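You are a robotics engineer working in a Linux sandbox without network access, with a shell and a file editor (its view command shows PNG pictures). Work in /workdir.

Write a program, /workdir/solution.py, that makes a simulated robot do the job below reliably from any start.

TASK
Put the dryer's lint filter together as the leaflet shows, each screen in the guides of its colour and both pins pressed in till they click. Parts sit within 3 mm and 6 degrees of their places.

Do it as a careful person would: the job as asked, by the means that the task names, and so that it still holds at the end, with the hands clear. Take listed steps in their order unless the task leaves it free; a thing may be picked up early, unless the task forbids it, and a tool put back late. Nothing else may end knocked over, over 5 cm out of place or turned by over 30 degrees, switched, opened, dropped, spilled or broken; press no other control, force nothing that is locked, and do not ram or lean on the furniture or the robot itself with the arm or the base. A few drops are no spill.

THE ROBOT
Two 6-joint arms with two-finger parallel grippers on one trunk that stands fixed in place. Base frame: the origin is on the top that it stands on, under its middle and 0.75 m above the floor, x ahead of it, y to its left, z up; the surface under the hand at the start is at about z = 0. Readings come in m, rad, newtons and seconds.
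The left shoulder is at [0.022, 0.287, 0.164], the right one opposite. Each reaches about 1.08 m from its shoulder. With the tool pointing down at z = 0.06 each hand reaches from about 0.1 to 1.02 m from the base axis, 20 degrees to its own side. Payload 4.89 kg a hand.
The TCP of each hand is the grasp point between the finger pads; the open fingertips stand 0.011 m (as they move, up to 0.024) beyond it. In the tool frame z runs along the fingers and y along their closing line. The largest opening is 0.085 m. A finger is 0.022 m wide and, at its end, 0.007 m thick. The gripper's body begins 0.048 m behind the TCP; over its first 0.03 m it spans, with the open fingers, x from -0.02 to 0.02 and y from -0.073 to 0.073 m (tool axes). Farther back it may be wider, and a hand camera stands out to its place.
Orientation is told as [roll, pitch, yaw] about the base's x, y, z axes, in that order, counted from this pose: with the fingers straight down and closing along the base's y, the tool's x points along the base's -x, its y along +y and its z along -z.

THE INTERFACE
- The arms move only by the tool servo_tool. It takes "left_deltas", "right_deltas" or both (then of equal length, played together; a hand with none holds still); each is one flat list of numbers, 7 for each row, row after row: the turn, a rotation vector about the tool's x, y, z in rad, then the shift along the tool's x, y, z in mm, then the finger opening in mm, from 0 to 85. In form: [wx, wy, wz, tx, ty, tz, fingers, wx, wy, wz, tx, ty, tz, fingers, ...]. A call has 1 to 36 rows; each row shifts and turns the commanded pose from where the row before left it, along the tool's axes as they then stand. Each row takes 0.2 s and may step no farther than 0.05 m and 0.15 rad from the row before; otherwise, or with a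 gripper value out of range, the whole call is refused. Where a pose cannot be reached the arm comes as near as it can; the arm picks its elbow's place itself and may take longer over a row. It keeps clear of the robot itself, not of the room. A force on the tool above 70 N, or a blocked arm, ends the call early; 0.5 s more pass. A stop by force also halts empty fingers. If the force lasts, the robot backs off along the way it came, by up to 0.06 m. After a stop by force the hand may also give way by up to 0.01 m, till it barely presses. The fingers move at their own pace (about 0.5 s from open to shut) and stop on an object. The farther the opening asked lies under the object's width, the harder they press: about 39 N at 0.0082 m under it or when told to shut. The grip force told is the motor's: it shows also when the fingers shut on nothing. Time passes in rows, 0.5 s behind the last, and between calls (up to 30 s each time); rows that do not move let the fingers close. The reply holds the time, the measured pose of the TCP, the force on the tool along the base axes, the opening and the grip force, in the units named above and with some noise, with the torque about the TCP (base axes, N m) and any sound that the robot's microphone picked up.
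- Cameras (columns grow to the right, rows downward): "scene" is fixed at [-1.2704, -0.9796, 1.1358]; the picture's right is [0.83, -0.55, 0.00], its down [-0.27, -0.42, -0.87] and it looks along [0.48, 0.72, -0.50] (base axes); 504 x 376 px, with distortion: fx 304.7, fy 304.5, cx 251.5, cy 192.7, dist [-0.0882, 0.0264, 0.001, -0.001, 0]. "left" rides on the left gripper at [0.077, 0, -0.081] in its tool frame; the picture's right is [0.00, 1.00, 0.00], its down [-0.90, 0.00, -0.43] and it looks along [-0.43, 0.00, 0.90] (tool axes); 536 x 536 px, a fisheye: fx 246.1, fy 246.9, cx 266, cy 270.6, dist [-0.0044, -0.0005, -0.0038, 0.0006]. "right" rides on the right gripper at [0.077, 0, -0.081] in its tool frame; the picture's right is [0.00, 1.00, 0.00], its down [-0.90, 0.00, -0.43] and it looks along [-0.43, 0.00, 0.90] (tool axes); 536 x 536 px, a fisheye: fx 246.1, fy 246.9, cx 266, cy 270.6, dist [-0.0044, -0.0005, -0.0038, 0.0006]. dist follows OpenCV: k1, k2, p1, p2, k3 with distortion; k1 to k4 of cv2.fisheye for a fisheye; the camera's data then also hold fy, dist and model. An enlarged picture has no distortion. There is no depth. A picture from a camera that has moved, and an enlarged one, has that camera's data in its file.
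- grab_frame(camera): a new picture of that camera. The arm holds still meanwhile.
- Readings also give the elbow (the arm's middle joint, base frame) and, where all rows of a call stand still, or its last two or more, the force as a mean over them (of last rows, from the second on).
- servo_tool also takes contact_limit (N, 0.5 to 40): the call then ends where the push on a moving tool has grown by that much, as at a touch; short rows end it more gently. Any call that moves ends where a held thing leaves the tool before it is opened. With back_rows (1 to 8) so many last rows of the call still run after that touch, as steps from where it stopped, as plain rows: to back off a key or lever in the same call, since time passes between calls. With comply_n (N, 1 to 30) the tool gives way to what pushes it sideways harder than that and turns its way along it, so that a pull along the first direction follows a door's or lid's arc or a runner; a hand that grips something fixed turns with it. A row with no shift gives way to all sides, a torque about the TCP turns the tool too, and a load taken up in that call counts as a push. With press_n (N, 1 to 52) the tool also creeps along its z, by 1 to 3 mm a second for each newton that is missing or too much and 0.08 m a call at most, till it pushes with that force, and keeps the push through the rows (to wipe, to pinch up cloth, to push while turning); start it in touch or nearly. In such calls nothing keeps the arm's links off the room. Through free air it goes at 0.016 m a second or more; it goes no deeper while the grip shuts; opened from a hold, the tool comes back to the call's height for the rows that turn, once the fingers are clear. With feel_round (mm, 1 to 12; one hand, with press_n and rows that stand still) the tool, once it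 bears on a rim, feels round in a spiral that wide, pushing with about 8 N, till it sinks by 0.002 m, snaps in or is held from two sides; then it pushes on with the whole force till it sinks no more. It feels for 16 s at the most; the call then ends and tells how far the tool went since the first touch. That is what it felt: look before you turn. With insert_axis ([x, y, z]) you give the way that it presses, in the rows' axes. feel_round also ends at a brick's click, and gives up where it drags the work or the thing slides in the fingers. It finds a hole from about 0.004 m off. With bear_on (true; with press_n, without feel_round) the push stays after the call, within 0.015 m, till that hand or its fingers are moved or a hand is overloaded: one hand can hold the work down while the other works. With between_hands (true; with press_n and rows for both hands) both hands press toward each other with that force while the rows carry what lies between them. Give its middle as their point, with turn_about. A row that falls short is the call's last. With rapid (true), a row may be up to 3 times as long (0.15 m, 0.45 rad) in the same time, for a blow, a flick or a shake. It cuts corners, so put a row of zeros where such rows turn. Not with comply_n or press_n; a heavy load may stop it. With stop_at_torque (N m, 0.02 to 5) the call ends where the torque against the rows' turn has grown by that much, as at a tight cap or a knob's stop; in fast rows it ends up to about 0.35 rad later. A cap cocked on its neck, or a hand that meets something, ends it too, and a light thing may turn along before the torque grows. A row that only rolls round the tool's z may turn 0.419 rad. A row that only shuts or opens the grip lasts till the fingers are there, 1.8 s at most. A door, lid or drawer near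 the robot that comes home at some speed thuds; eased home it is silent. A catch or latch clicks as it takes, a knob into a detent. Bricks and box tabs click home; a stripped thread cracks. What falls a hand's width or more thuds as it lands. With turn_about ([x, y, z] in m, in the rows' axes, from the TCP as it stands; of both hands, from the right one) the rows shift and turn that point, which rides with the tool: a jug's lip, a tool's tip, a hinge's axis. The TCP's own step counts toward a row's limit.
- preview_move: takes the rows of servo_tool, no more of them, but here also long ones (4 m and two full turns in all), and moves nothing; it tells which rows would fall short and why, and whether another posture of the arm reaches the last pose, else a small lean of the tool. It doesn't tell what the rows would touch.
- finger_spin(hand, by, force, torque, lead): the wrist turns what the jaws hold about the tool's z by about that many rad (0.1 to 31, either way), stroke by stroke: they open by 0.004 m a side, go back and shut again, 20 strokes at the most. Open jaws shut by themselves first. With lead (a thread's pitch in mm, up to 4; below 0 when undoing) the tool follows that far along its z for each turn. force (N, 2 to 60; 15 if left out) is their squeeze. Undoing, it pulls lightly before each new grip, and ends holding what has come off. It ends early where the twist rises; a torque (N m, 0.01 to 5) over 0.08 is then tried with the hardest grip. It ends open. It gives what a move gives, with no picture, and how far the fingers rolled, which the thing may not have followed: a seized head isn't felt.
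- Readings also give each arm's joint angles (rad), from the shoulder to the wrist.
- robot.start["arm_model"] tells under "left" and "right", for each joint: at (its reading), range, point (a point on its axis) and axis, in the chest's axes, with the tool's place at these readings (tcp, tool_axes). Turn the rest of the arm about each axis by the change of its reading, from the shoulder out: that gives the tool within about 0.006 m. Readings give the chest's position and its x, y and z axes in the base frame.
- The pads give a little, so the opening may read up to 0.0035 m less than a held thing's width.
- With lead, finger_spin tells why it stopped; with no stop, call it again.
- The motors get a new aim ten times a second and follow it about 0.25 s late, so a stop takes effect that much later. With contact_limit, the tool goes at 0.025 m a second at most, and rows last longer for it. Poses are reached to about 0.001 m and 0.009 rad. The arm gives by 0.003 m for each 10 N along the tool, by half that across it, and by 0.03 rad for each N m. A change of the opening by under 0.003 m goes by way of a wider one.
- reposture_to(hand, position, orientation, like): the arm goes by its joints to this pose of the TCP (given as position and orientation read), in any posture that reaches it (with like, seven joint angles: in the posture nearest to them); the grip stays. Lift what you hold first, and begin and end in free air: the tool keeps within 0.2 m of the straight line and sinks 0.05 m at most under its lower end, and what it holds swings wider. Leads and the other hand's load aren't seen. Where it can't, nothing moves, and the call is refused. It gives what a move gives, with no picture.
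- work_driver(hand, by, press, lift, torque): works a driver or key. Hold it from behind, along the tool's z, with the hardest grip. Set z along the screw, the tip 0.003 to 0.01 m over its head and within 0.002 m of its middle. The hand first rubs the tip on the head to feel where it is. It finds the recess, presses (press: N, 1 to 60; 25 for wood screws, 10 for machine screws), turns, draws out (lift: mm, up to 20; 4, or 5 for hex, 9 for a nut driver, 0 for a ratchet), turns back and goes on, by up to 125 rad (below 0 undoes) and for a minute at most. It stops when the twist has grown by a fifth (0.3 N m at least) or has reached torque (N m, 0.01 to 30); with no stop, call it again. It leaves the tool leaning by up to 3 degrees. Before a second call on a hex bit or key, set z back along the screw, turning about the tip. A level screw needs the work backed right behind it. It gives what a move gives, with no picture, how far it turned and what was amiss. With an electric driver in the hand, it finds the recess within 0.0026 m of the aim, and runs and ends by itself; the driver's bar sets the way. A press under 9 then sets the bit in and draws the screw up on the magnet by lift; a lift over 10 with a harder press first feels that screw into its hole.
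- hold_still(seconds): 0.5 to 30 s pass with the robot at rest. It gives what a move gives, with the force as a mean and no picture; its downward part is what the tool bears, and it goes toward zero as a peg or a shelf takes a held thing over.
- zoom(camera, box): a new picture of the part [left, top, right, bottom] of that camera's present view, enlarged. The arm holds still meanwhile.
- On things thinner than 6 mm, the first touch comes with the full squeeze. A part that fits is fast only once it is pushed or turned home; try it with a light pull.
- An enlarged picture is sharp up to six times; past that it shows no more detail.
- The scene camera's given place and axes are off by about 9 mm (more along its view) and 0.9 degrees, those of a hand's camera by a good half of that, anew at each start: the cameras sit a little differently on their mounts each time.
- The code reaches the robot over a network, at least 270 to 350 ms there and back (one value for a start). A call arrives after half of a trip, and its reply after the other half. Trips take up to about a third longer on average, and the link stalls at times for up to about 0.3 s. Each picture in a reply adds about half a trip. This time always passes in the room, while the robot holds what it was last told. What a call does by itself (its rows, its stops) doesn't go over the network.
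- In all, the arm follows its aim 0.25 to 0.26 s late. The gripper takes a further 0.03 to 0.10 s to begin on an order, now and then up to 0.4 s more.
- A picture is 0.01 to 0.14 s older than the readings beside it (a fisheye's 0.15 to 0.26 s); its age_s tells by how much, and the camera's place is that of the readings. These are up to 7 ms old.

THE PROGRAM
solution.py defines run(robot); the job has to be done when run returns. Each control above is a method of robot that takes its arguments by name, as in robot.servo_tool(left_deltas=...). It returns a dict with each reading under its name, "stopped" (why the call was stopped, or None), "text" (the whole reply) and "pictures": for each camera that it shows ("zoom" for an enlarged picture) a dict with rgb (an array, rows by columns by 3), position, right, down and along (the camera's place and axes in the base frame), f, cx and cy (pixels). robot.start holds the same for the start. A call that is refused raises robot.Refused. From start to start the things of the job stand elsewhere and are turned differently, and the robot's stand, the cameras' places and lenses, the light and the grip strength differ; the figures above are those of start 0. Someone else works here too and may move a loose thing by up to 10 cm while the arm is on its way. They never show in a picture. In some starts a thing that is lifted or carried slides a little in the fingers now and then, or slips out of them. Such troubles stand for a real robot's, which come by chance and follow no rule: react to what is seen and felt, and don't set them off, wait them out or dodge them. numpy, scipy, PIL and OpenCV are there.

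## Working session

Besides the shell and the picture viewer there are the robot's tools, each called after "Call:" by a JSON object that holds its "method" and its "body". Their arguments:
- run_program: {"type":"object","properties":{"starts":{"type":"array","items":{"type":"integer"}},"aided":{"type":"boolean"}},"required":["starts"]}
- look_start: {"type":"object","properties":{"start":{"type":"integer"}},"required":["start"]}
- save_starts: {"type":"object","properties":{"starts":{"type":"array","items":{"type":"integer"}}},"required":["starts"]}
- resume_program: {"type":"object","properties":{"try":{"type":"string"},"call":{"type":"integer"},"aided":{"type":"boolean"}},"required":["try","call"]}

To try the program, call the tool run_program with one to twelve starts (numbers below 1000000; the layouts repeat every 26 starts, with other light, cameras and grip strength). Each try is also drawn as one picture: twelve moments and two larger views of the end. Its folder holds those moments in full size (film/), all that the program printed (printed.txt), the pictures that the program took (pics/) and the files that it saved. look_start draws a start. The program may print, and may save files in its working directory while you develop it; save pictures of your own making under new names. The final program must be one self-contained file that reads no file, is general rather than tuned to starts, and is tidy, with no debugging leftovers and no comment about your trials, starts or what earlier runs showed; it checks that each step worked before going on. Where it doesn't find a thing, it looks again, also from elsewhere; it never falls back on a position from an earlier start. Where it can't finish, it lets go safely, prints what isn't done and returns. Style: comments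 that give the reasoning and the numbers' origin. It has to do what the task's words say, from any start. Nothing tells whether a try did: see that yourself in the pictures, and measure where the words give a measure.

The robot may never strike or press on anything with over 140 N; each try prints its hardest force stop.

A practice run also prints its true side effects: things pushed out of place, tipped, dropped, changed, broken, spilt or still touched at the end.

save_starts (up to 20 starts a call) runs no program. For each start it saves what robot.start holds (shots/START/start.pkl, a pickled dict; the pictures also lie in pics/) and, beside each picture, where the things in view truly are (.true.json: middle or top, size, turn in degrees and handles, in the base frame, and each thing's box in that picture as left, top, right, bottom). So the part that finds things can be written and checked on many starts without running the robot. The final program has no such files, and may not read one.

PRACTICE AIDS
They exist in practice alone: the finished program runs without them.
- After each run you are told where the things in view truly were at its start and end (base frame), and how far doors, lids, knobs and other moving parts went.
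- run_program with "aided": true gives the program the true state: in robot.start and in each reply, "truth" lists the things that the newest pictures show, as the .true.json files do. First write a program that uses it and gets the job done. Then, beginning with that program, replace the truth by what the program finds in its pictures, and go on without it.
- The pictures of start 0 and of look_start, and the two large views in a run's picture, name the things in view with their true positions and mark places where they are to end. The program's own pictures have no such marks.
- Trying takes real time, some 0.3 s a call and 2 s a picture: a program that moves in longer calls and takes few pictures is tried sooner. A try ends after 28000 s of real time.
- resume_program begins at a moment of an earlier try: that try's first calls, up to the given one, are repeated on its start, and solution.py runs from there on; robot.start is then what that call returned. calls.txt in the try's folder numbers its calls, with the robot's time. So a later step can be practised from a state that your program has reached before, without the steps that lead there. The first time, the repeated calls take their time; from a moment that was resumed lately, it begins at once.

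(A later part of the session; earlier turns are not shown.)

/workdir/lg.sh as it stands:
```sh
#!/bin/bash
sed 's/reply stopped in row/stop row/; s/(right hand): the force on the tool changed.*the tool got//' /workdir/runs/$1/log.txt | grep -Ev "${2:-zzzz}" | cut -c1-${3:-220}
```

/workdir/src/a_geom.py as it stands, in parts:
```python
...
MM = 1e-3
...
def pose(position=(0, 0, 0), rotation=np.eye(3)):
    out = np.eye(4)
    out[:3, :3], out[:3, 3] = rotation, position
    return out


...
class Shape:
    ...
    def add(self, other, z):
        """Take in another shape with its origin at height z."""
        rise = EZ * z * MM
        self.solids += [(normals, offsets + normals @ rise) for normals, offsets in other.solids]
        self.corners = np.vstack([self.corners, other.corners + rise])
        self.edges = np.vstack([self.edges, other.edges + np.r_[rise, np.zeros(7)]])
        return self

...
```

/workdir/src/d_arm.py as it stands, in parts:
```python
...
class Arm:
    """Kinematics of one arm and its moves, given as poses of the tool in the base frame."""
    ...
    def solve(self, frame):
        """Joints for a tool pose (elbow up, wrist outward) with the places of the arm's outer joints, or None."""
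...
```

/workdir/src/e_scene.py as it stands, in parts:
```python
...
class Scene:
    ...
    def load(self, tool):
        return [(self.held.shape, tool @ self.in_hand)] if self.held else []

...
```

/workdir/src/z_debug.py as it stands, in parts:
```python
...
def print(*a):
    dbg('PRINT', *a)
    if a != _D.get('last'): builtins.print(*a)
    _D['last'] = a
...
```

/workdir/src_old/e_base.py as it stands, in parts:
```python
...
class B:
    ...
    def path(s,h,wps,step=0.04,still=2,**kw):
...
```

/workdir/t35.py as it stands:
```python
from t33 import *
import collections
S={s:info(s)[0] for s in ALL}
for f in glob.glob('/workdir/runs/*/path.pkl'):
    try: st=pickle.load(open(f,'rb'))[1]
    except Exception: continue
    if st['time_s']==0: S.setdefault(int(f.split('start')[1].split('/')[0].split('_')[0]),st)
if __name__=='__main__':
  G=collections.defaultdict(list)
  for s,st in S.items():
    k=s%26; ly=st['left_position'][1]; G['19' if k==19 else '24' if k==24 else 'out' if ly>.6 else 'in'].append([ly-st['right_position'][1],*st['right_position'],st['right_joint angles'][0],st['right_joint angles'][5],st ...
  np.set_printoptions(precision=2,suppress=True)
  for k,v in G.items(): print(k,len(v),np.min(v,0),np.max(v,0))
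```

Call:
{"method": "run_program", "body": {"starts": [97,357,253,227,113,55,168,129]}}

```text
start 97: the program ran to its end; ended at 863 s after 1062 calls; force stops 0; side effects: none; picture: runs/029_start97/film.png
truly, at the start (base frame, m): filter housing middle [0.242, -0.019, 0.026], turned -166.0 degrees; orange mesh screen middle [0.327, 0.197, 0.039], turned -88.0 degrees; green mesh screen middle [0.323, 0.307, 0.039], turned -88.0 degrees; purple mesh screen middle [0.325, 0.252, 0.039], turned -88.0 degrees; filter foam block middle [0.208, 0.311, 0.038], turned -88.0 degrees; filter foam block middle [0.131, 0.123, 0.03], turned 9.0 degrees; filter cover middle [0.324, -0.25, 0.032], turned -90.0 degrees; locking pin middle [0.103, 0.211, 0.02], turned 154.0 degrees; cream trolley middle [0.361, 0.646, 0.382], turned -95.0 degrees; lint filter leaflet middle [0.51, 0.015, 0.133], turned -89.0 degrees; yellow toy chick middle [0.616, 0.341, 0.025], turned -84.0 degrees; purple toy tulip middle [0.652, 0.349, 0.021], turned -96.0 degrees; toy panda middle [0.635, 0.272, 0.05], turned -119.0 degrees; green toy stand middle [0.634, 0.285, 0.009], turned -87.0 degrees; lint filter parts board middle [0.27, 0.25, 0.017], turned -88.0 degrees; small spray bottle trigger middle [0.519, 0.822, 0.18], turned to -0.0 degrees (shut 0.0, open 20.0)
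truly, at the end (base frame, m): filter housing middle [0.242, -0.018, 0.026], turned -166.0 degrees; orange mesh screen middle [0.299, -0.003, 0.038], turned -166.0 degrees; green mesh screen middle [0.242, -0.019, 0.038], turned 14.0 degrees; purple mesh screen middle [0.183, -0.032, 0.038], turned -166.0 degrees; filter foam block middle [0.212, -0.025, 0.037], turned 14.0 degrees; filter foam block middle [0.27, -0.011, 0.037], turned 14.0 degrees; seal frame middle [0.241, -0.018, 0.043], turned 14.0 degrees; filter cover middle [0.242, -0.017, 0.07], turned 14.0 degrees; locking pin middle [0.345, 0.008, 0.048], turned 165.0 degrees; locking pin middle [0.139, -0.043, 0.049], turned 37.0 degrees; lint filter fittings board middle [0.258, -0.251, 0.01], turned -90.0 degrees; top white drawer unit drawer middle [0.119, -0.17, -0.111], slid to 0.0 (shut 0.0, open 0.475); lint filter leaflet middle [0.51, 0.015, 0.133], turned -89.0 degrees; lint filter parts board middle [0.27, 0.25, 0.017], turned -88.0 degrees
truly, parts that move: small spray bottle trigger turns from 0 (shut) to 20 (open) degrees: -0 at the start, -0 to -0 on the way, -0 at the end; top white drawer unit drawer slides from 0 (shut) to 475 (open) mm: 0 at the start, 0 to 0 on the way, 0 at the end; second white drawer unit drawer slides from 0 (shut) to 475 (open) mm: 0 at the start, 0 to 0 on the way, 0 at the end; trolley wheel turns from 0 (shut) to 360 (open) degrees: 70.1 at the start, 70.1 to 70.1 on the way, 70.1 at the end; trolley castor turns from 0 (shut) to 360 (open) degrees: 71.6 at the start, 71.6 to 71.6 on the way, 71.6 at the end; trolley castor turns from 0 (shut) to 360 (open) degrees: 71.6 at the start, 71.6 to 71.6 on the way, 71.6 at the end; trolley castor turns from 0 (shut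) to 360 (open) degrees: -78.2 at the start, -78.2 to -78.2 on the way, -78.2 at the end; trolley wheel turns from 0 (shut) to 360 (open) degrees: 70.1 at the start, 70.1 to 70.1 on the way, 70.1 at the end
the left arm was stopped on its way aside
the filter is together

start 357: the program ran to its end; ended at 873 s after 978 calls; force stops 0; side effects: none; picture: runs/029_start357/film.png
truly, at the start (base frame, m): filter housing middle [0.242, -0.019, 0.026], turned -166.0 degrees; orange mesh screen middle [0.327, 0.197, 0.039], turned -88.0 degrees; green mesh screen middle [0.323, 0.307, 0.039], turned -88.0 degrees; purple mesh screen middle [0.325, 0.252, 0.039], turned -88.0 degrees; filter foam block middle [0.208, 0.311, 0.038], turned -88.0 degrees; filter foam block middle [0.131, 0.123, 0.03], turned 9.0 degrees; seal frame middle [0.194, -0.251, 0.023], turned -90.0 degrees; filter cover middle [0.324, -0.25, 0.032], turned -90.0 degrees; locking pin middle [0.084, 0.087, 0.02], turned 4.0 degrees; locking pin middle [0.103, 0.211, 0.02], turned 154.0 degrees; trolley castor middle [0.53, 0.544, 0.028], turned to -78.2 degrees (shut 0.0, open 360.0); yellow toy chick middle [0.616, 0.341, 0.025], turned -84.0 degrees; trolley wheel middle [0.529, 0.549, 0.015], turned to 22.2 degrees (shut 0.0, open 360.0); purple toy tulip middle [0.652, 0.349, 0.021], turned -96.0 degrees; toy panda middle [0.635, 0.272, 0.05], turned -119.0 degrees; cream trolley middle [0.361, 0.646, 0.382], turned -95.0 degrees
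truly, at the end (base frame, m): filter housing middle [0.241, -0.019, 0.026], turned -167.0 degrees; orange mesh screen middle [0.299, -0.005, 0.038], turned -167.0 degrees; green mesh screen middle [0.241, -0.019, 0.038], turned -167.0 degrees; purple mesh screen middle [0.182, -0.032, 0.038], turned 13.0 degrees; filter foam block middle [0.211, -0.026, 0.037], turned 14.0 degrees; seal frame middle [0.242, -0.019, 0.043], turned -167.0 degrees; filter cover middle [0.241, -0.019, 0.07], turned 13.0 degrees; locking pin middle [0.344, 0.006, 0.048], turned 155.0 degrees; locking pin middle [0.138, -0.043, 0.048], turned 0.0 degrees; lint filter fittings board middle [0.258, -0.251, 0.01], turned -90.0 degrees; top white drawer unit drawer middle [0.119, -0.17, -0.111], slid to 0.0 (shut 0.0, open 0.475); lint filter leaflet middle [0.51, 0.015, 0.133], turned -89.0 degrees; lint filter parts board middle [0.27, 0.25, 0.017], turned -88.0 degrees
truly, parts that move: trolley castor turns from 0 (shut) to 360 (open) degrees: -78.2 at the start, -78.2 to 71.6 on the way, 71.6 at the end; trolley wheel turns from 0 (shut) to 360 (open) degrees: 22.2 at the start, 22.2 to 70.1 on the way, 70.1 at the end; top white drawer unit drawer slides from 0 (shut) to 475 (open) mm: 0 at the start, 0 to 0 on the way, 0 at the end; second white drawer unit drawer slides from 0 (shut) to 475 (open) mm: 0 at the start, 0 to 0 on the way, 0 at the end; trolley castor turns from 0 (shut) to 360 (open) degrees: 71.6 at the start, 71.6 to 71.6 on the way, 71.6 at the end; trolley castor turns from 0 (shut) to 360 (open) degrees: -78.2 at the start, -78.2 to -78.2 on the way, -78.2 at the end; trolley wheel turns from 0 (shut) to 360 (open) degrees: 70.1 at the start, 70.1 to 70.1 on the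 way, 70.1 at the end; trolley wheel turns from 0 (shut) to 360 (open) degrees: 22.2 at the start, 22.2 to 22.2 on the way, 22.2 at the end
the left arm was stopped on its way aside
the filter is together

start 253: the program ran to its end; ended at 1069 s after 785 calls; force stops 0; side effects: none; picture: runs/029_start253/film.png
truly, at the start (base frame, m): filter housing middle [0.242, -0.019, 0.026], turned -166.0 degrees; orange mesh screen middle [0.327, 0.197, 0.039], turned -88.0 degrees; green mesh screen middle [0.323, 0.307, 0.039], turned -88.0 degrees; purple mesh screen middle [0.325, 0.252, 0.039], turned -88.0 degrees; filter foam block middle [0.208, 0.311, 0.038], turned -88.0 degrees; filter foam block middle [0.131, 0.123, 0.03], turned 9.0 degrees; seal frame middle [0.194, -0.251, 0.023], turned -90.0 degrees; filter cover middle [0.324, -0.25, 0.032], turned -90.0 degrees; lint filter leaflet middle [0.51, 0.015, 0.133], turned -89.0 degrees; toy panda middle [0.635, 0.272, 0.05], turned -119.0 degrees; yellow toy chick middle [0.616, 0.341, 0.025], turned -84.0 degrees; purple toy tulip middle [0.652, 0.349, 0.021], turned -96.0 degrees; green toy stand middle [0.634, 0.285, 0.009], turned -87.0 degrees; trolley castor middle [0.53, 0.544, 0.028], turned to -78.2 degrees (shut 0.0, open 360.0); trolley wheel middle [0.529, 0.549, 0.015], turned to 22.2 degrees (shut 0.0, open 360.0); cream trolley middle [0.361, 0.646, 0.382], turned -95.0 degrees
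truly, at the end (base frame, m): filter housing middle [0.241, -0.019, 0.026], turned -166.0 degrees; orange mesh screen middle [0.299, -0.004, 0.038], turned -166.0 degrees; green mesh screen middle [0.241, -0.018, 0.038], turned -166.0 degrees; purple mesh screen middle [0.183, -0.034, 0.038], turned -166.0 degrees; filter foam block middle [0.211, -0.026, 0.037], turned -166.0 degrees; filter foam block middle [0.27, -0.013, 0.037], turned 14.0 degrees; seal frame middle [0.24, -0.019, 0.043], turned 14.0 degrees; filter cover middle [0.242, -0.019, 0.07], turned 14.0 degrees; locking pin middle [0.344, 0.007, 0.048], turned 169.0 degrees; locking pin middle [0.138, -0.045, 0.048], turned -143.0 degrees; lint filter fittings board middle [0.258, -0.251, 0.01], turned -90.0 degrees; top white drawer unit drawer middle [0.119, -0.17, -0.111], slid to 0.0 (shut 0.0, open 0.475); lint filter parts board middle [0.27, 0.25, 0.017], turned -88.0 degrees; lint filter leaflet middle [0.51, 0.015, 0.133], turned -89.0 degrees
truly, parts that move: trolley castor turns from 0 (shut) to 360 (open) degrees: -78.2 at the start, -78.2 to 71.6 on the way, 71.6 at the end; trolley wheel turns from 0 (shut) to 360 (open) degrees: 22.2 at the start, 22.2 to 70.1 on the way, 70.1 at the end; top white drawer unit drawer slides from 0 (shut) to 475 (open) mm: 0 at the start, 0 to 0 on the way, 0 at the end; second white drawer unit drawer slides from 0 (shut) to 475 (open) mm: 0 at the start, 0 to 0 on the way, 0 at the end; trolley castor turns from 0 (shut) to 360 (open) degrees: 71.6 at the start, 71.6 to 71.6 on the way, 71.6 at the end; trolley castor turns from 0 (shut) to 360 (open) degrees: -78.2 at the start, -78.2 to -78.2 on the way, -78.2 at the end; trolley wheel turns from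 0 (shut) to 360 (open) degrees: 70.1 at the start, 70.1 to 70.1 on the way, 70.1 at the end; trolley wheel turns from 0 (shut) to 360 (open) degrees: 22.2 at the start, 22.2 to 22.2 on the way, 22.2 at the end
the fingers missed the pin; looking again
the pin isn't where it was; looking again
the pin was laid down for a better grasp; looking again
the filter is together

start 227: the program ran to its end; ended at 862 s after 981 calls; force stops 0; side effects: none; picture: runs/029_start227/film.png
truly, at the start (base frame, m): filter housing middle [0.242, -0.019, 0.026], turned -166.0 degrees; orange mesh screen middle [0.327, 0.197, 0.039], turned -88.0 degrees; green mesh screen middle [0.323, 0.307, 0.039], turned -88.0 degrees; purple mesh screen middle [0.325, 0.252, 0.039], turned -88.0 degrees; filter foam block middle [0.208, 0.311, 0.038], turned -88.0 degrees; filter foam block middle [0.131, 0.123, 0.03], turned 9.0 degrees; seal frame middle [0.194, -0.251, 0.023], turned -90.0 degrees; filter cover middle [0.324, -0.25, 0.032], turned -90.0 degrees; locking pin middle [0.084, 0.087, 0.02], turned 4.0 degrees; locking pin middle [0.103, 0.211, 0.02], turned 154.0 degrees; lint filter leaflet middle [0.51, 0.015, 0.133], turned -89.0 degrees; cream trolley middle [0.361, 0.646, 0.382], turned -95.0 degrees; trolley castor middle [0.53, 0.544, 0.028], turned to -78.2 degrees (shut 0.0, open 360.0); trolley wheel middle [0.529, 0.549, 0.015], turned to 22.2 degrees (shut 0.0, open 360.0); lint filter parts board middle [0.27, 0.25, 0.017], turned -88.0 degrees; yellow toy chick middle [0.616, 0.341, 0.025], turned -84.0 degrees
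truly, at the end (base frame, m): filter housing middle [0.24, -0.018, 0.026], turned -165.0 degrees; orange mesh screen middle [0.297, -0.003, 0.038], turned -165.0 degrees; green mesh screen middle [0.24, -0.019, 0.038], turned 14.0 degrees; purple mesh screen middle [0.182, -0.034, 0.038], turned 15.0 degrees; filter foam block middle [0.21, -0.026, 0.037], turned 15.0 degrees; filter foam block middle [0.268, -0.011, 0.037], turned 15.0 degrees; seal frame middle [0.239, -0.019, 0.043], turned 15.0 degrees; filter cover middle [0.239, -0.018, 0.07], turned 15.0 degrees; locking pin middle [0.342, 0.009, 0.048], turned 158.0 degrees; locking pin middle [0.137, -0.045, 0.048], turned 10.0 degrees; lint filter fittings board middle [0.258, -0.251, 0.01], turned -90.0 degrees; top white drawer unit drawer middle [0.119, -0.17, -0.111], slid to 0.0 (shut 0.0, open 0.475); lint filter leaflet middle [0.51, 0.015, 0.133], turned -89.0 degrees; lint filter parts board middle [0.27, 0.251, 0.017], turned -87.0 degrees
truly, parts that move: trolley castor turns from 0 (shut) to 360 (open) degrees: -78.2 at the start, -78.2 to 71.6 on the way, 71.6 at the end; trolley wheel turns from 0 (shut) to 360 (open) degrees: 22.2 at the start, 22.2 to 70.1 on the way, 70.1 at the end; top white drawer unit drawer slides from 0 (shut) to 475 (open) mm: 0 at the start, 0 to 0 on the way, 0 at the end; second white drawer unit drawer slides from 0 (shut) to 475 (open) mm: 0 at the start, 0 to 0 on the way, 0 at the end; trolley wheel turns from 0 (shut) to 360 (open) degrees: 70.1 at the start, 70.1 to 70.1 on the way, 70.1 at the end; trolley wheel turns from 0 (shut) to 360 (open) degrees: 22.2 at the start, 22.2 to 22.2 on the way, 22.2 at the end; third white drawer unit drawer slides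 from 0 (shut) to 475 (open) mm: 0 at the start, 0 to 0 on the way, 0 at the end
the left arm was stopped on its way aside
the filter is together

start 113: the program ran to its end; ended at 620 s after 453 calls; force stops 0; side effects: none; picture: runs/029_start113/film.png
truly, at the start (base frame, m): filter housing middle [0.226, -0.045, 0.026], turned -50.0 degrees; orange mesh screen middle [0.365, 0.148, 0.039], turned -90.0 degrees; green mesh screen middle [0.365, 0.258, 0.039], turned -90.0 degrees; purple mesh screen middle [0.365, 0.203, 0.039], turned -90.0 degrees; filter foam block middle [0.271, 0.245, 0.038], turned -119.0 degrees; filter foam block middle [0.05, 0.183, 0.03], turned -43.0 degrees; seal frame middle [0.248, -0.315, 0.023], turned -94.0 degrees; filter cover middle [0.378, -0.324, 0.032], turned -94.0 degrees; locking pin middle [0.444, 0.208, 0.02], turned -27.0 degrees; locking pin middle [0.167, 0.289, 0.02], turned -30.0 degrees; lint filter leaflet middle [0.56, -0.032, 0.133], turned -90.0 degrees; small spray bottle trigger middle [0.57, 0.769, 0.18], turned to -0.0 degrees (shut 0.0, open 20.0); cream trolley middle [0.488, 0.475, 0.382], turned -90.0 degrees; small spray bottle middle [0.58, 0.74, 0.112], turned -70.0 degrees; lint roller middle [0.34, 0.67, 0.026], turned -6.0 degrees; iron plug middle [0.738, 0.84, 0.18], turned -90.0 degrees
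truly, at the end (base frame, m): filter housing middle [0.226, -0.046, 0.026], turned -50.0 degrees; orange mesh screen middle [0.188, 0.0, 0.038], turned -50.0 degrees; green mesh screen middle [0.227, -0.046, 0.038], turned -50.0 degrees; purple mesh screen middle [0.265, -0.092, 0.038], turned -50.0 degrees; filter foam block middle [0.245, -0.07, 0.037], turned -50.0 degrees; seal frame middle [0.226, -0.045, 0.043], turned -50.0 degrees; filter cover middle [0.226, -0.045, 0.07], turned -50.0 degrees; locking pin middle [0.158, 0.036, 0.048], turned -128.0 degrees; locking pin middle [0.293, -0.128, 0.048], turned 33.0 degrees; lint filter fittings board middle [0.312, -0.319, 0.01], turned -94.0 degrees; lint filter leaflet middle [0.56, -0.032, 0.133], turned -90.0 degrees; top white drawer unit drawer middle [0.169, -0.22, -0.111], slid to 0.0 (shut 0.0, open 0.475); lint filter parts board middle [0.31, 0.203, 0.017], turned -90.0 degrees
truly, parts that move: small spray bottle trigger turns from 0 (shut) to 20 (open) degrees: -0 at the start, -0 to -0 on the way, -0 at the end; top white drawer unit drawer slides from 0 (shut) to 475 (open) mm: 0 at the start, 0 to 0 on the way, 0 at the end; second white drawer unit drawer slides from 0 (shut) to 475 (open) mm: 0 at the start, 0 to 0 on the way, 0 at the end; trolley castor turns from 0 (shut) to 360 (open) degrees: 0.3 at the start, 0.3 to 0.3 on the way, 0.3 at the end; trolley wheel turns from 0 (shut) to 360 (open) degrees: -7.3 at the start, -7.3 to -7.3 on the way, -7.3 at the end; right white cupboard door turns from 0 (shut) to 108 (open) degrees: 0 at the start, 0 to 0 on the way, 0 at the end; trolley castor turns from 0 (shut) to 360 (open) degrees: 0.3 at the start, 0.3 to 0.3 on the way, 0.3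 at the end; trolley wheel turns from 0 (shut) to 360 (open) degrees: -7.3 at the start, -7.3 to -7.3 on the way, -7.3 at the end
the filter is together

start 55: the program ran to its end; ended at 796 s after 689 calls; force stops 0; side effects: none; picture: runs/029_start55/film.png
truly, at the start (base frame, m): filter housing middle [0.225, -0.029, 0.026], turned -14.0 degrees; orange mesh screen middle [0.365, 0.148, 0.039], turned -90.0 degrees; green mesh screen middle [0.365, 0.258, 0.039], turned -90.0 degrees; purple mesh screen middle [0.365, 0.203, 0.039], turned -90.0 degrees; filter foam block middle [0.502, 0.253, 0.03], turned 72.0 degrees; filter foam block middle [0.155, 0.288, 0.012], turned 131.0 degrees; seal frame middle [0.245, -0.295, 0.023], turned -87.0 degrees; filter cover middle [0.375, -0.288, 0.032], turned -87.0 degrees; locking pin middle [0.425, -0.009, 0.02], turned 26.0 degrees; locking pin middle [0.154, 0.119, 0.02], turned 107.0 degrees; small spray bottle trigger middle [0.57, 0.769, 0.18], turned to -0.0 degrees (shut 0.0, open 20.0); lint filter leaflet middle [0.56, -0.032, 0.133], turned -90.0 degrees; cream trolley middle [0.488, 0.475, 0.382], turned -90.0 degrees; small spray bottle middle [0.58, 0.74, 0.112], turned -70.0 degrees; lint roller middle [0.34, 0.67, 0.026], turned -6.0 degrees; lint filter fittings board middle [0.309, -0.291, 0.01], turned -87.0 degrees
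truly, at the end (base frame, m): filter housing middle [0.224, -0.027, 0.026], turned -15.0 degrees; orange mesh screen middle [0.167, -0.011, 0.038], turned -15.0 degrees; green mesh screen middle [0.225, -0.027, 0.038], turned -15.0 degrees; purple mesh screen middle [0.282, -0.043, 0.038], turned 165.0 degrees; filter foam block middle [0.254, -0.034, 0.037], turned 165.0 degrees; filter foam block middle [0.196, -0.019, 0.037], turned -15.0 degrees; seal frame middle [0.224, -0.026, 0.043], turned -15.0 degrees; filter cover middle [0.224, -0.026, 0.07], turned -15.0 degrees; locking pin middle [0.327, -0.054, 0.048], turned 114.0 degrees; locking pin middle [0.121, 0.0, 0.048], turned -37.0 degrees; lint filter leaflet middle [0.56, -0.032, 0.133], turned -90.0 degrees; lint filter fittings board middle [0.309, -0.291, 0.01], turned -87.0 degrees; lint filter parts board middle [0.31, 0.203, 0.017], turned -90.0 degrees; top white drawer unit drawer middle [0.169, -0.22, -0.111], slid to 0.0 (shut 0.0, open 0.475)
truly, parts that move: small spray bottle trigger turns from 0 (shut) to 20 (open) degrees: -0 at the start, -0 to -0 on the way, -0 at the end; top white drawer unit drawer slides from 0 (shut) to 475 (open) mm: 0 at the start, 0 to 0 on the way, 0 at the end; trolley castor turns from 0 (shut) to 360 (open) degrees: 0.1 at the start, 0.1 to 0.1 on the way, 0.1 at the end; trolley wheel turns from 0 (shut) to 360 (open) degrees: -5.9 at the start, -5.9 to -5.9 on the way, -5.9 at the end; trolley castor turns from 0 (shut) to 360 (open) degrees: 0.1 at the start, 0.1 to 0.1 on the way, 0.1 at the end; trolley wheel turns from 0 (shut) to 360 (open) degrees: -5.9 at the start, -5.9 to -5.9 on the way, -5.9 at the end; trolley castor turns from 0 (shut)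 to 360 (open) degrees: 0.2 at the start, 0.2 to 0.2 on the way, 0.2 at the end; trolley wheel turns from 0 (shut) to 360 (open) degrees: -6.1 at the start, -6.1 to -6.1 on the way, -6.1 at the end
the filter is together

start 168: the program ran to its end; ended at 656 s after 473 calls; force stops 0; side effects: none; picture: runs/029_start168/film.png
truly, at the start (base frame, m): filter housing middle [0.31, -0.029, 0.026], turned -172.0 degrees; orange mesh screen middle [0.368, 0.155, 0.039], turned -87.0 degrees; green mesh screen middle [0.362, 0.265, 0.039], turned -87.0 degrees; purple mesh screen middle [0.365, 0.21, 0.039], turned -87.0 degrees; filter foam block middle [0.264, 0.298, 0.037], turned 42.0 degrees; filter foam block middle [0.088, 0.158, 0.03], turned -49.0 degrees; seal frame middle [0.252, -0.326, 0.023], turned -87.0 degrees; filter cover middle [0.382, -0.32, 0.032], turned -87.0 degrees; locking pin middle [0.14, -0.097, 0.02], turned 175.0 degrees; locking pin middle [0.143, -0.017, 0.02], turned 155.0 degrees; lint filter leaflet middle [0.56, -0.032, 0.133], turned -90.0 degrees; cream trolley middle [0.488, 0.475, 0.382], turned -90.0 degrees; lint filter parts board middle [0.31, 0.207, 0.017], turned -87.0 degrees; lint filter fittings board middle [0.316, -0.323, 0.01], turned -87.0 degrees; trolley wheel middle [0.302, 0.383, 0.015], turned to 0.0 degrees (shut 0.0, open 360.0); dark brown hand towel middle [0.488, -0.601, 0.013], its own corners [[0.571, -0.734, 0.003], [0.286, -0.634, 0.004], [0.335, -0.684, 0.004], [0.549, -0.759, 0.009]], 27% lying open
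truly, at the end (base frame, m): filter housing middle [0.311, -0.03, 0.026], turned -172.0 degrees; filter foam block middle [0.281, -0.034, 0.037], turned -172.0 degrees; filter foam block middle [0.34, -0.025, 0.037], turned -172.0 degrees; seal frame middle [0.311, -0.03, 0.043], turned 8.0 degrees; filter cover middle [0.312, -0.029, 0.07], turned -172.0 degrees; locking pin middle [0.206, -0.045, 0.048], turned -92.0 degrees; locking pin middle [0.416, -0.015, 0.048], turned 57.0 degrees; lint filter parts board middle [0.31, 0.207, 0.017], turned -87.0 degrees; lint filter leaflet middle [0.56, -0.032, 0.133], turned -90.0 degrees; lint filter fittings board middle [0.316, -0.323, 0.01], turned -87.0 degrees; top white drawer unit drawer middle [0.169, -0.22, -0.111], slid to 0.0 (shut 0.0, open 0.475)
truly, parts that move: trolley wheel turns from 0 (shut) to 360 (open) degrees: 0 at the start, 0 to 0 on the way, 0 at the end; top white drawer unit drawer slides from 0 (shut) to 475 (open) mm: 0 at the start, 0 to 0 on the way, 0 at the end; trolley castor turns from 0 (shut) to 360 (open) degrees: 0 at the start, 0 to 0 on the way, 0 at the end; right white cupboard door turns from 0 (shut) to 108 (open) degrees: 0 at the start, 0 to 0 on the way, 0 at the end; trolley castor turns from 0 (shut) to 360 (open) degrees: 0 at the start, 0 to 0 on the way, 0 at the end; trolley wheel turns from 0 (shut) to 360 (open) degrees: 0 at the start, 0 to 0 on the way, 0 at the end; trolley castor turns from 0 (shut) to 360 (open) degrees: 0 at the start, 0 to 0 on the way, 0 at the end; trolley wheel turns from 0 (shut) to 360 (open) degrees: 0 at the start, 0 to 0 on the way, 0 at the end
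the filter is together

start 129: the program ran to its end; ended at 731 s after 486 calls; force stops 0; side effects: none; picture: runs/029_start129/film.png
truly, at the start (base frame, m): filter housing middle [0.274, 0.016, 0.026], turned -98.0 degrees; orange mesh screen middle [0.371, 0.205, 0.039], turned -98.0 degrees; green mesh screen middle [0.387, 0.313, 0.039], turned -98.0 degrees; purple mesh screen middle [0.379, 0.259, 0.039], turned -98.0 degrees; filter foam block middle [0.04, 0.247, 0.03], turned 97.0 degrees; filter foam block middle [0.257, 0.22, 0.038], turned -98.0 degrees; seal frame middle [0.256, -0.255, 0.023], turned -89.0 degrees; filter cover middle [0.386, -0.253, 0.032], turned -89.0 degrees; locking pin middle [0.147, 0.06, 0.02], turned -99.0 degrees; locking pin middle [0.134, 0.156, 0.02], turned -45.0 degrees; cream trolley middle [0.488, 0.525, 0.382], turned -90.0 degrees; lint filter leaflet middle [0.56, 0.018, 0.133], turned -90.0 degrees; trolley castor middle [0.307, 0.433, 0.028], turned to 0.0 degrees (shut 0.0, open 360.0); lint filter parts board middle [0.325, 0.267, 0.017], turned -98.0 degrees; trolley wheel middle [0.302, 0.433, 0.015], turned to 0.0 degrees (shut 0.0, open 360.0); trolley castor middle [0.307, 0.617, 0.028], turned to 0.0 degrees (shut 0.0, open 360.0)
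truly, at the end (base frame, m): filter housing middle [0.274, 0.015, 0.026], turned -98.0 degrees; orange mesh screen middle [0.283, 0.075, 0.038], turned 82.0 degrees; green mesh screen middle [0.273, 0.015, 0.038], turned 82.0 degrees; purple mesh screen middle [0.266, -0.045, 0.038], turned 82.0 degrees; filter foam block middle [0.277, 0.044, 0.037], turned -98.0 degrees; seal frame middle [0.273, 0.014, 0.043], turned 82.0 degrees; filter cover middle [0.273, 0.015, 0.07], turned -98.0 degrees; locking pin middle [0.288, 0.12, 0.048], turned 18.0 degrees; locking pin middle [0.26, -0.09, 0.048], turned 51.0 degrees; lint filter fittings board middle [0.32, -0.254, 0.01], turned -89.0 degrees; lint filter leaflet middle [0.56, 0.018, 0.133], turned -90.0 degrees; top white drawer unit drawer middle [0.169, -0.17, -0.111], slid to 0.0 (shut 0.0, open 0.475); lint filter parts board middle [0.325, 0.267, 0.017], turned -98.0 degrees
truly, parts that move: trolley castor turns from 0 (shut) to 360 (open) degrees: 0 at the start, 0 to 0 on the way, 0 at the end; trolley wheel turns from 0 (shut) to 360 (open) degrees: 0 at the start, 0 to 0 on the way, 0 at the end; trolley castor turns from 0 (shut) to 360 (open) degrees: 0 at the start, 0 to 0 on the way, 0 at the end; top white drawer unit drawer slides from 0 (shut) to 475 (open) mm: 0 at the start, 0 to 0 on the way, 0 at the end; trolley castor turns from 0 (shut) to 360 (open) degrees: 0 at the start, 0 to 0 on the way, 0 at the end; trolley wheel turns from 0 (shut) to 360 (open) degrees: 0 at the start, 0 to 0 on the way, 0 at the end; trolley wheel turns from 0 (shut) to 360 (open) degrees: 0 at the start, 0 to 0 on the way, 0 at the end; second white drawer unit drawer slides from 0 (shut) to 475 (open) mm: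 0 at the start, 0 to 0 on the way, 0 at the end
the hand didn't arrive (stopped in row 13 (right hand): the held thing left the tool; the commanded pose is now the measured one); looking again
the filter is together
```

```bash
cd /workdir && for s in 97 357 227; do head -2 runs/029_start$s/log.txt | cut -c1-520; grep -c "other arm" runs/029_start$s/log.txt; done; ./lg.sh 029_start253 'survey|board|follow|truth|preview' 220 | grep -n -B8 -A14 "missed"; python3 - <<'E'
import pickle,numpy as np
from scipy.spatial.transform import Rotation
def f(x): return '<%s|%s>' % (' '.join('%.0f' % v for v in x[:3, 3] * 1e3), ' '.join('%.0f' % v for v in Rotation.from_matrix(x[:3, :3]).as_euler('xyz', True)))
for s in (97,357,227,253):
    P,st=pickle.load(open(f'runs/029_start{s}/path.pkl','rb'))
    print(s,st['left_position'],st['left_joint angles'],st['right_position'],st['right_joint angles'])
    print('   ',*[f(p) for p in P[0][2][::5]])
E
```

```text
  5.5 v-1 c1   reply the left forearm leant on something, up to 38 N / stopped in row 24 (left hand): the arm was blocked (forearm on something outside); the commanded pose is now the measured one <377.7 170.3 547.6|179.5 0.0 138.3> [0.30 -0.10 0.10] [0.01 -0.02 -0.02]
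  5.5 v-1 c1 PRINT the left arm was stopped on its way aside
570
  5.6 v-1 c1   reply the left forearm leant on something, up to 51 N / stopped in row 25 (left hand): the arm was blocked (forearm on something outside); the commanded pose is now the measured one <382.5 131.2 546.9|179.9 0.2 137.5> [-0.50 0.10 0.30] [-0.02 0.00 0.01]
  5.6 v-1 c1 PRINT the left arm was stopped on its way aside
502
  5.1 v-1 c1   reply the left wrist leant on something, up to 60 N / stopped in row 22 (left hand): the arm was blocked (hand on something outside); the commanded pose is now the measured one <321.7 176.0 553.3|-179.6 -0.5 138.8> [-0.20 0.90 -0.40] [0.02 -0.02 -0.02]
  5.1 v-1 c1 PRINT the left arm was stopped on its way aside
496
116-780.2 v85 c515 lowered 7.85 0 [0.00 0.00] [0.24 0.07 -7.85 2.21 -2.37 4.25]
117-782.6 v85 c516   reply heard: snap <343.8 6.9 77.7|-179.5 -0.3 -166.6> [-6.00 -4.20 21] [-0.14 0.15 0.00]
118-782.6 v85 c516 pushed <343.0 6.7 49.5|0.1 -0.0 -166.6> [-6.00 -4.20 21]
119-795.6 v87 c524 seated pin [-0.13 0.45 1.31 -1.09 0.14 0.50] 0.889 (0.889 0.872 0.308 0.256 0.0732)
120-795.6 v87 c533 plan 0.89 (0.021 <102.2 211.8 48.8|180.0 -0.0 123.3> None)
121-808.9 v89 c539 inspect pin <101.4 212.6 20.9|3.7 0.5 51.7> 0.886 0.778
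122-808.9 v89 c546 plan 0.847 (0.021 <101.4 212.6 50.4|-180.0 -0.0 126.7> None)
123-828.2 v89 c552 gripped 0.0114 [-0.16 1.05 -0.45 -3.21 -2.39 0.77]
124:829.7 v89 c553 PRINT the fingers missed the pin; looking again
125-833.3 v89 c564 plan 0.916 (0.021 <101.4 212.6 50.4|180.0 -0.0 156.7> None)
126-844.1 v91 c570 inspect pin None 0 False
127-844.1 v91 c570 PRINT the pin isn't where it was; looking again
128-859.5 v94 c646 plan 13.4 (0.021 <49.6 272.9 27.3|180.0 -25.0 131.0> <129.9 123.8 10.5|180.0 -90.0 0.0>)
129-901.7 v96 c652 inspect pin <39.0 283.2 13.5|-172.1 -87.4 -56.4> 0.921 0.984
130-901.7 v96 c683 plan 9.55 (0.021 <43.2 271.3 30.8|165.0 -2.5 131.5> <102.2 211.8 10.5|150.0 -90.0 0.0>)
131-927.7 v98 c689 inspect pin <39.1 283.8 11.3|-105.9 87.8 -155.3> 0.713 0.719
132-927.7 v98 c720 plan 9.69 (0.021 <42.6 272.4 29.1|165.0 -0.0 130.5> <102.2 211.8 10.5|150.0 -90.0 0.0>)
133-962.2 v98 c726 gripped 0.0209 [1.20 -0.07 0.60 -3.99 1.59 -0.84]
134-976.3 v98 c731   stop row 3  <112.8 206.5 30.4|-179.9 -0.2 150.2> [-0.10 -0.80 0.90] [0.01 0.04 0.02]
135-983.6 v98 c735 PRINT the pin was laid down for a better grasp; looking again
136-984.7 v98 c739 plan 4.89 (0.021 <124.7 198.6 23.7|179.8 -60.3 150.4> None)
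137-994.8 v100 c745 inspect pin <102.0 211.2 11.3|-171.7 -89.5 -38.3> 0.832 0.812
138-994.8 v100 c748 plan 4.78 (0.021 <124.7 198.2 23.5|180.0 -60.0 150.0> None)
97 [0.4692, 0.4461, 0.2773] [-0.398, -0.239, 0.0, 1.957, 1.719, 1.571, -0.398] [0.6278, -0.1138, 0.2643] [0.286, 0.344, 0.0, 1.375, 1.719, 1.571, 0.286]
    <469 446 277|180 0 180>
357 [0.5417, 0.4378, 0.2578] [-0.319, -0.045, 0.0, 1.843, 1.799, 1.571, -0.319] [0.4664, -0.0883, 0.3591] [0.426, 0.037, 0.0, 1.503, 1.539, 1.571, 0.426]
    <542 438 258|180 0 180>
227 [0.3929, 0.4008, 0.306] [-0.354, -0.456, 0.0, 2.019, 1.566, 1.573, -0.356] [0.4737, -0.0318, 0.272] [0.515, 0.155, 0.0, 1.595, 1.751, 1.571, 0.515]
    <393 401 306|180 0 180>
253 [0.4836, 0.3514, 0.2576] [-0.157, -0.178, 0.0, 1.962, 1.782, 1.571, -0.157] [0.5543, -0.0885, 0.3008] [0.363, 0.211, 0.0, 1.452, 1.663, 1.569, 0.363]
    <484 351 258|180 0 180> <465 279 257|-180 -0 170> <434 210 257|-180 -0 160> <362 105 489|-180 -0 143> <175 112 670|-180 -0 126> <-52 111 670|-180 -0 85> <-225 257 670|-180 -0 45>
```

```bash
cd /workdir && ls runs/029_start97/film | head -20; python3 - <<'E'
import cv2,glob,json,numpy as np
ims=[cv2.imread(sorted(glob.glob(f'runs/029_start{s}/film/*'))[1]) for s in (97,357,227)]
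print([i.shape for i in ims])
h=420
cv2.imwrite('v/a.png',np.hstack([cv2.resize(i,(int(i.shape[1]*h/i.shape[0]),h)) for i in ims]))
names={}
for f in glob.glob('shots/*/pics/*.true.json'):
    s=int(f.split('/')[1]); d=json.load(open(f)); d=d if isinstance(d,list) else d.get('things',d)
    for t in d:
        c=t.get('centre')
        if c and c[2]>.3 and 'trolley' not in t['name']: names.setdefault((t['name'],s%26),(c,t.get('size')))
seen=set()
for k,v in sorted(names.items()):
    key=(k[0],str(v))
    if key not in seen: seen.add(key); print(k,v)
E
```

```text
00_0s.png
01_34s.png
02_85s.png
03_125s.png
04_160s.png
05_224s.png
06_277s.png
07_386s.png
08_482s.png
09_658s.png
10_768s.png
11_863s.png
[(400, 640, 3), (400, 640, 3), (400, 640, 3)]
```

View /workdir/v/a.png

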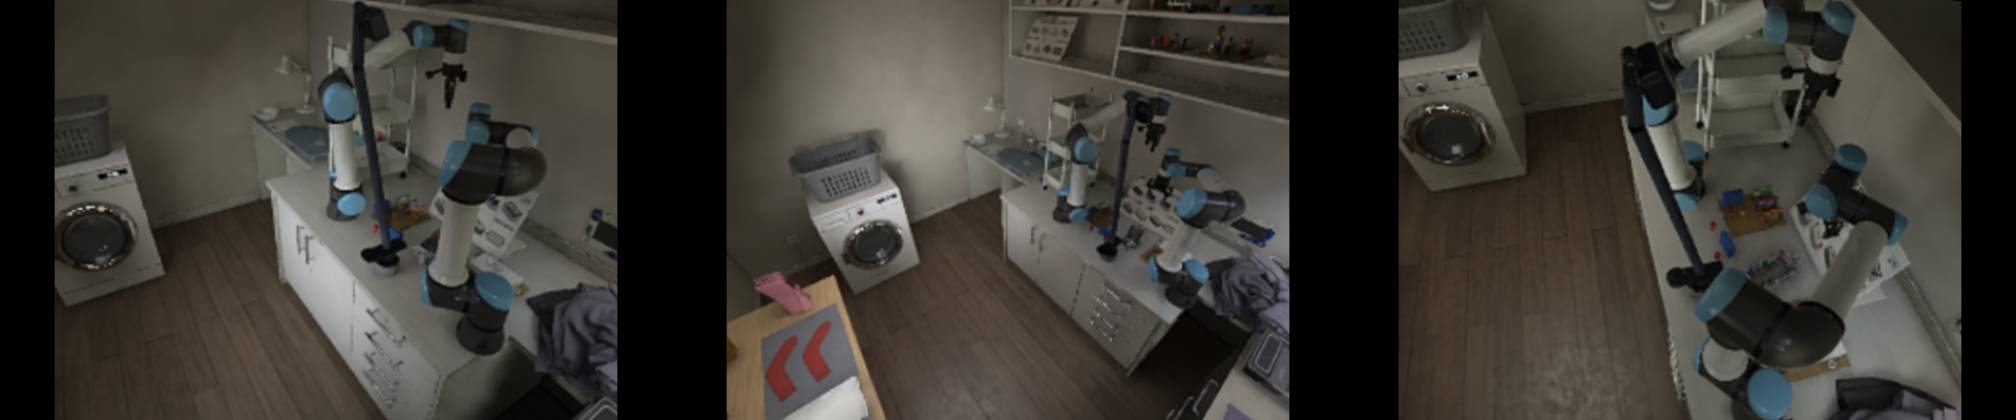

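```bash
cd /workdir && cat t33.py | head -30; cat > t37.py <<'E'
from t35 import *
np.set_printoptions(precision=3,suppress=True,linewidth=200)
class R:
    def __init__(s,st): s.start=st
for s,p in ((97,'377.7 170.3 547.6|179.5 0.0 138.3'),(357,'382.5 131.2 546.9|179.9 0.2 137.5'),(227,'321.7 176.0 553.3|-179.6 -0.5 138.8')):
    a=Arm(R(S[s]),'left'); x,y=p.split('|'); T=pose(np.array(x.split(),float)*MM,Rotation.from_euler('xyz',np.array(y.split(),float),True).as_matrix())
    j,w=a.solve(T); print(s,j,w.ravel())
print(a.points,a.axes,a.at,a.range,a.offset,a.wrist,a.length)
J=collections.defaultdict(list)
for s,st in S.items():
    k=s%26; ly=st['left_position'][1]; J['19' if k==19 else '24' if k==24 else 'out' if ly>.6 else 'in'].append([*st['left_joint angles'],*st['left_position']])
for k,v in J.items(): print(k,len(v),'\n',np.min(v,0),'\n',np.max(v,0))
print([(s,S[s]['left_joint angles'],S[s]['left_position']) for s in S if S[s]['left_position'][1]<.6 and s%26!=24 and (abs(S[s]['left_joint angles'][0])>.6 or S[s]['left_joint angles'][5]<0)])
E
python3 t37.py
```

```text
import pickle,glob,json,sys,os,numpy as np
def info(s):
    st=pickle.load(open(f'shots/{s}/start.pkl','rb')); tr=None
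    for f in glob.glob(f'shots/{s}/pics/*.true.json'):
        d=json.load(open(f)); d=d if isinstance(d,list) else d.get('things',d)
        for x in d:
            if 'cream trolley' in x['name']: tr=(x['centre'],x['yaw'])
    return st,tr
ALL=sorted(map(int,os.listdir('shots')),key=lambda s:(s%26,s))
if __name__=='__main__':
  last=None
  for s in ALL:
    st,tr=info(s)
    if s%26!=last: print(f'\n{s%26} T{tr and tr[0][:2]}',end=' '); last=s%26
    p=st['left_position'];q=st['left_joint angles']; print(f'{s}:({p[0]:.2f},{p[1]:.2f},{p[2]:.2f};{q[0]:.1f}{"" if q[5]>0 else "f"})'.replace('0.','.'),end=' ')Traceback (most recent call last):
  File "/workdir/t37.py", line 6, in <module>
    a=Arm(R(S[s]),'left'); x,y=p.split('|'); T=pose(np.array(x.split(),float)*MM,Rotation.from_euler('xyz',np.array(y.split(),float),True).as_matrix())
      ^^^
NameError: name 'Arm' is not defined
```

```bash
cd /workdir && sed -i "1a for f in ('a_geom','b_parts','c_view','d_arm'): exec(open(f'/workdir/src/{f}.py').read())" t37.py && python3 t37.py
```

```text
97 [ 0.333 -0.127  0.     1.151  1.028  1.579 -0.395] [0.376 0.169 0.79  0.282 0.201 0.789 0.33  0.341 0.789]
357 [ 0.416 -0.062  0.     1.096  1.038  1.571 -0.326] [0.382 0.131 0.789 0.29  0.172 0.789 0.35  0.307 0.789]
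227 [ 0.364 -0.218  0.     1.201  0.972  1.567 -0.355] [0.324 0.176 0.795 0.231 0.211 0.796 0.283 0.349 0.796]
[[ 0.06   0.42   0.164]
 [ 0.108  0.291  0.164]
 [ 0.108  0.291  0.164]
 [-0.113  0.349  0.546]
 [ 0.255  0.485  0.548]
 [ 0.299  0.366  0.548]
 [ 0.393  0.401  0.448]] [[ 0.     0.    -1.   ]
 [-0.348  0.938  0.   ]
 [ 0.     0.     0.   ]
 [-0.348  0.938  0.   ]
 [ 0.348 -0.938  0.   ]
 [ 0.938  0.348  0.   ]
 [ 0.    -0.001  1.   ]] [-0.355 -0.455  0.     2.02   1.565  1.572 -0.355] [[-2.967  2.967]
 [-1.658  1.955]
 [ 0.     0.   ]
 [ 0.035  2.862]
 [-1.152  4.765]
 [-2.967  2.967]
 [-3.054  3.054]] -0.13404748659279908 0.10001924960716464 0.2421010041609157
in 75 
 [-2.072 -1.45   0.     0.986 -0.117 -1.571 -2.756  0.252  0.134  0.256] 
 [0.426 0.286 0.    2.222 4.646 1.573 0.372 0.364 0.333 0.444]
out 19 
 [-1.115 -0.063  0.     1.576  1.525  1.571 -1.115  0.385  0.707  0.272] 
 [-0.876  0.002  0.     1.763  1.765  1.571 -0.878  0.474  0.779  0.364]
19 16 
 [-0.414 -0.592  0.     1.836  1.342  1.571 -0.414  0.328  0.322  0.258] 
 [-0.129 -0.045  0.     2.019  1.799  1.573 -0.129  0.542  0.451  0.363]
24 15 
 [-0.358  0.14   0.     1.613  1.752  1.571 -0.358  0.617  0.485  0.272] 
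 [-0.358  0.14   0.     1.613  1.752  1.571 -0.358  0.618  0.486  0.272]
[(12, [0.386, 0.197, 0.0, 1.309, 4.646, -1.571, -2.756], [0.3561, 0.1549, 0.3643]), (38, [-2.072, -1.45, 0.0, 1.424, -0.028, 1.571, -2.072], [0.3375, 0.1924, 0.3644]), (116, [0.387, 0.199, 0.0, 1.306, 4.646, -1.571, -2.754], [0.3565, 0.1541, 0.3644]), (142, [0.389, 0.199, 0.0, 1.306, 4.646, -1.571, -2.754], [0.3567, 0.1537, 0.3645]), (168, [-2.072, -1.449, 0.0, 1.381, -0.07, 1.571, -2.072], [0.3452, 0.1782, 0.3647]), (64, [0.426, 0.286, 0.0, 0.986, 4.416, -1.571, -2.716], [0.3643, 0.1344, 0.4442]), (90, [-2.068, -1.445, 0.0, 1.33, -0.117, 1.571, -2.07], [0.3533, 0.1617, 0.3648])]
```

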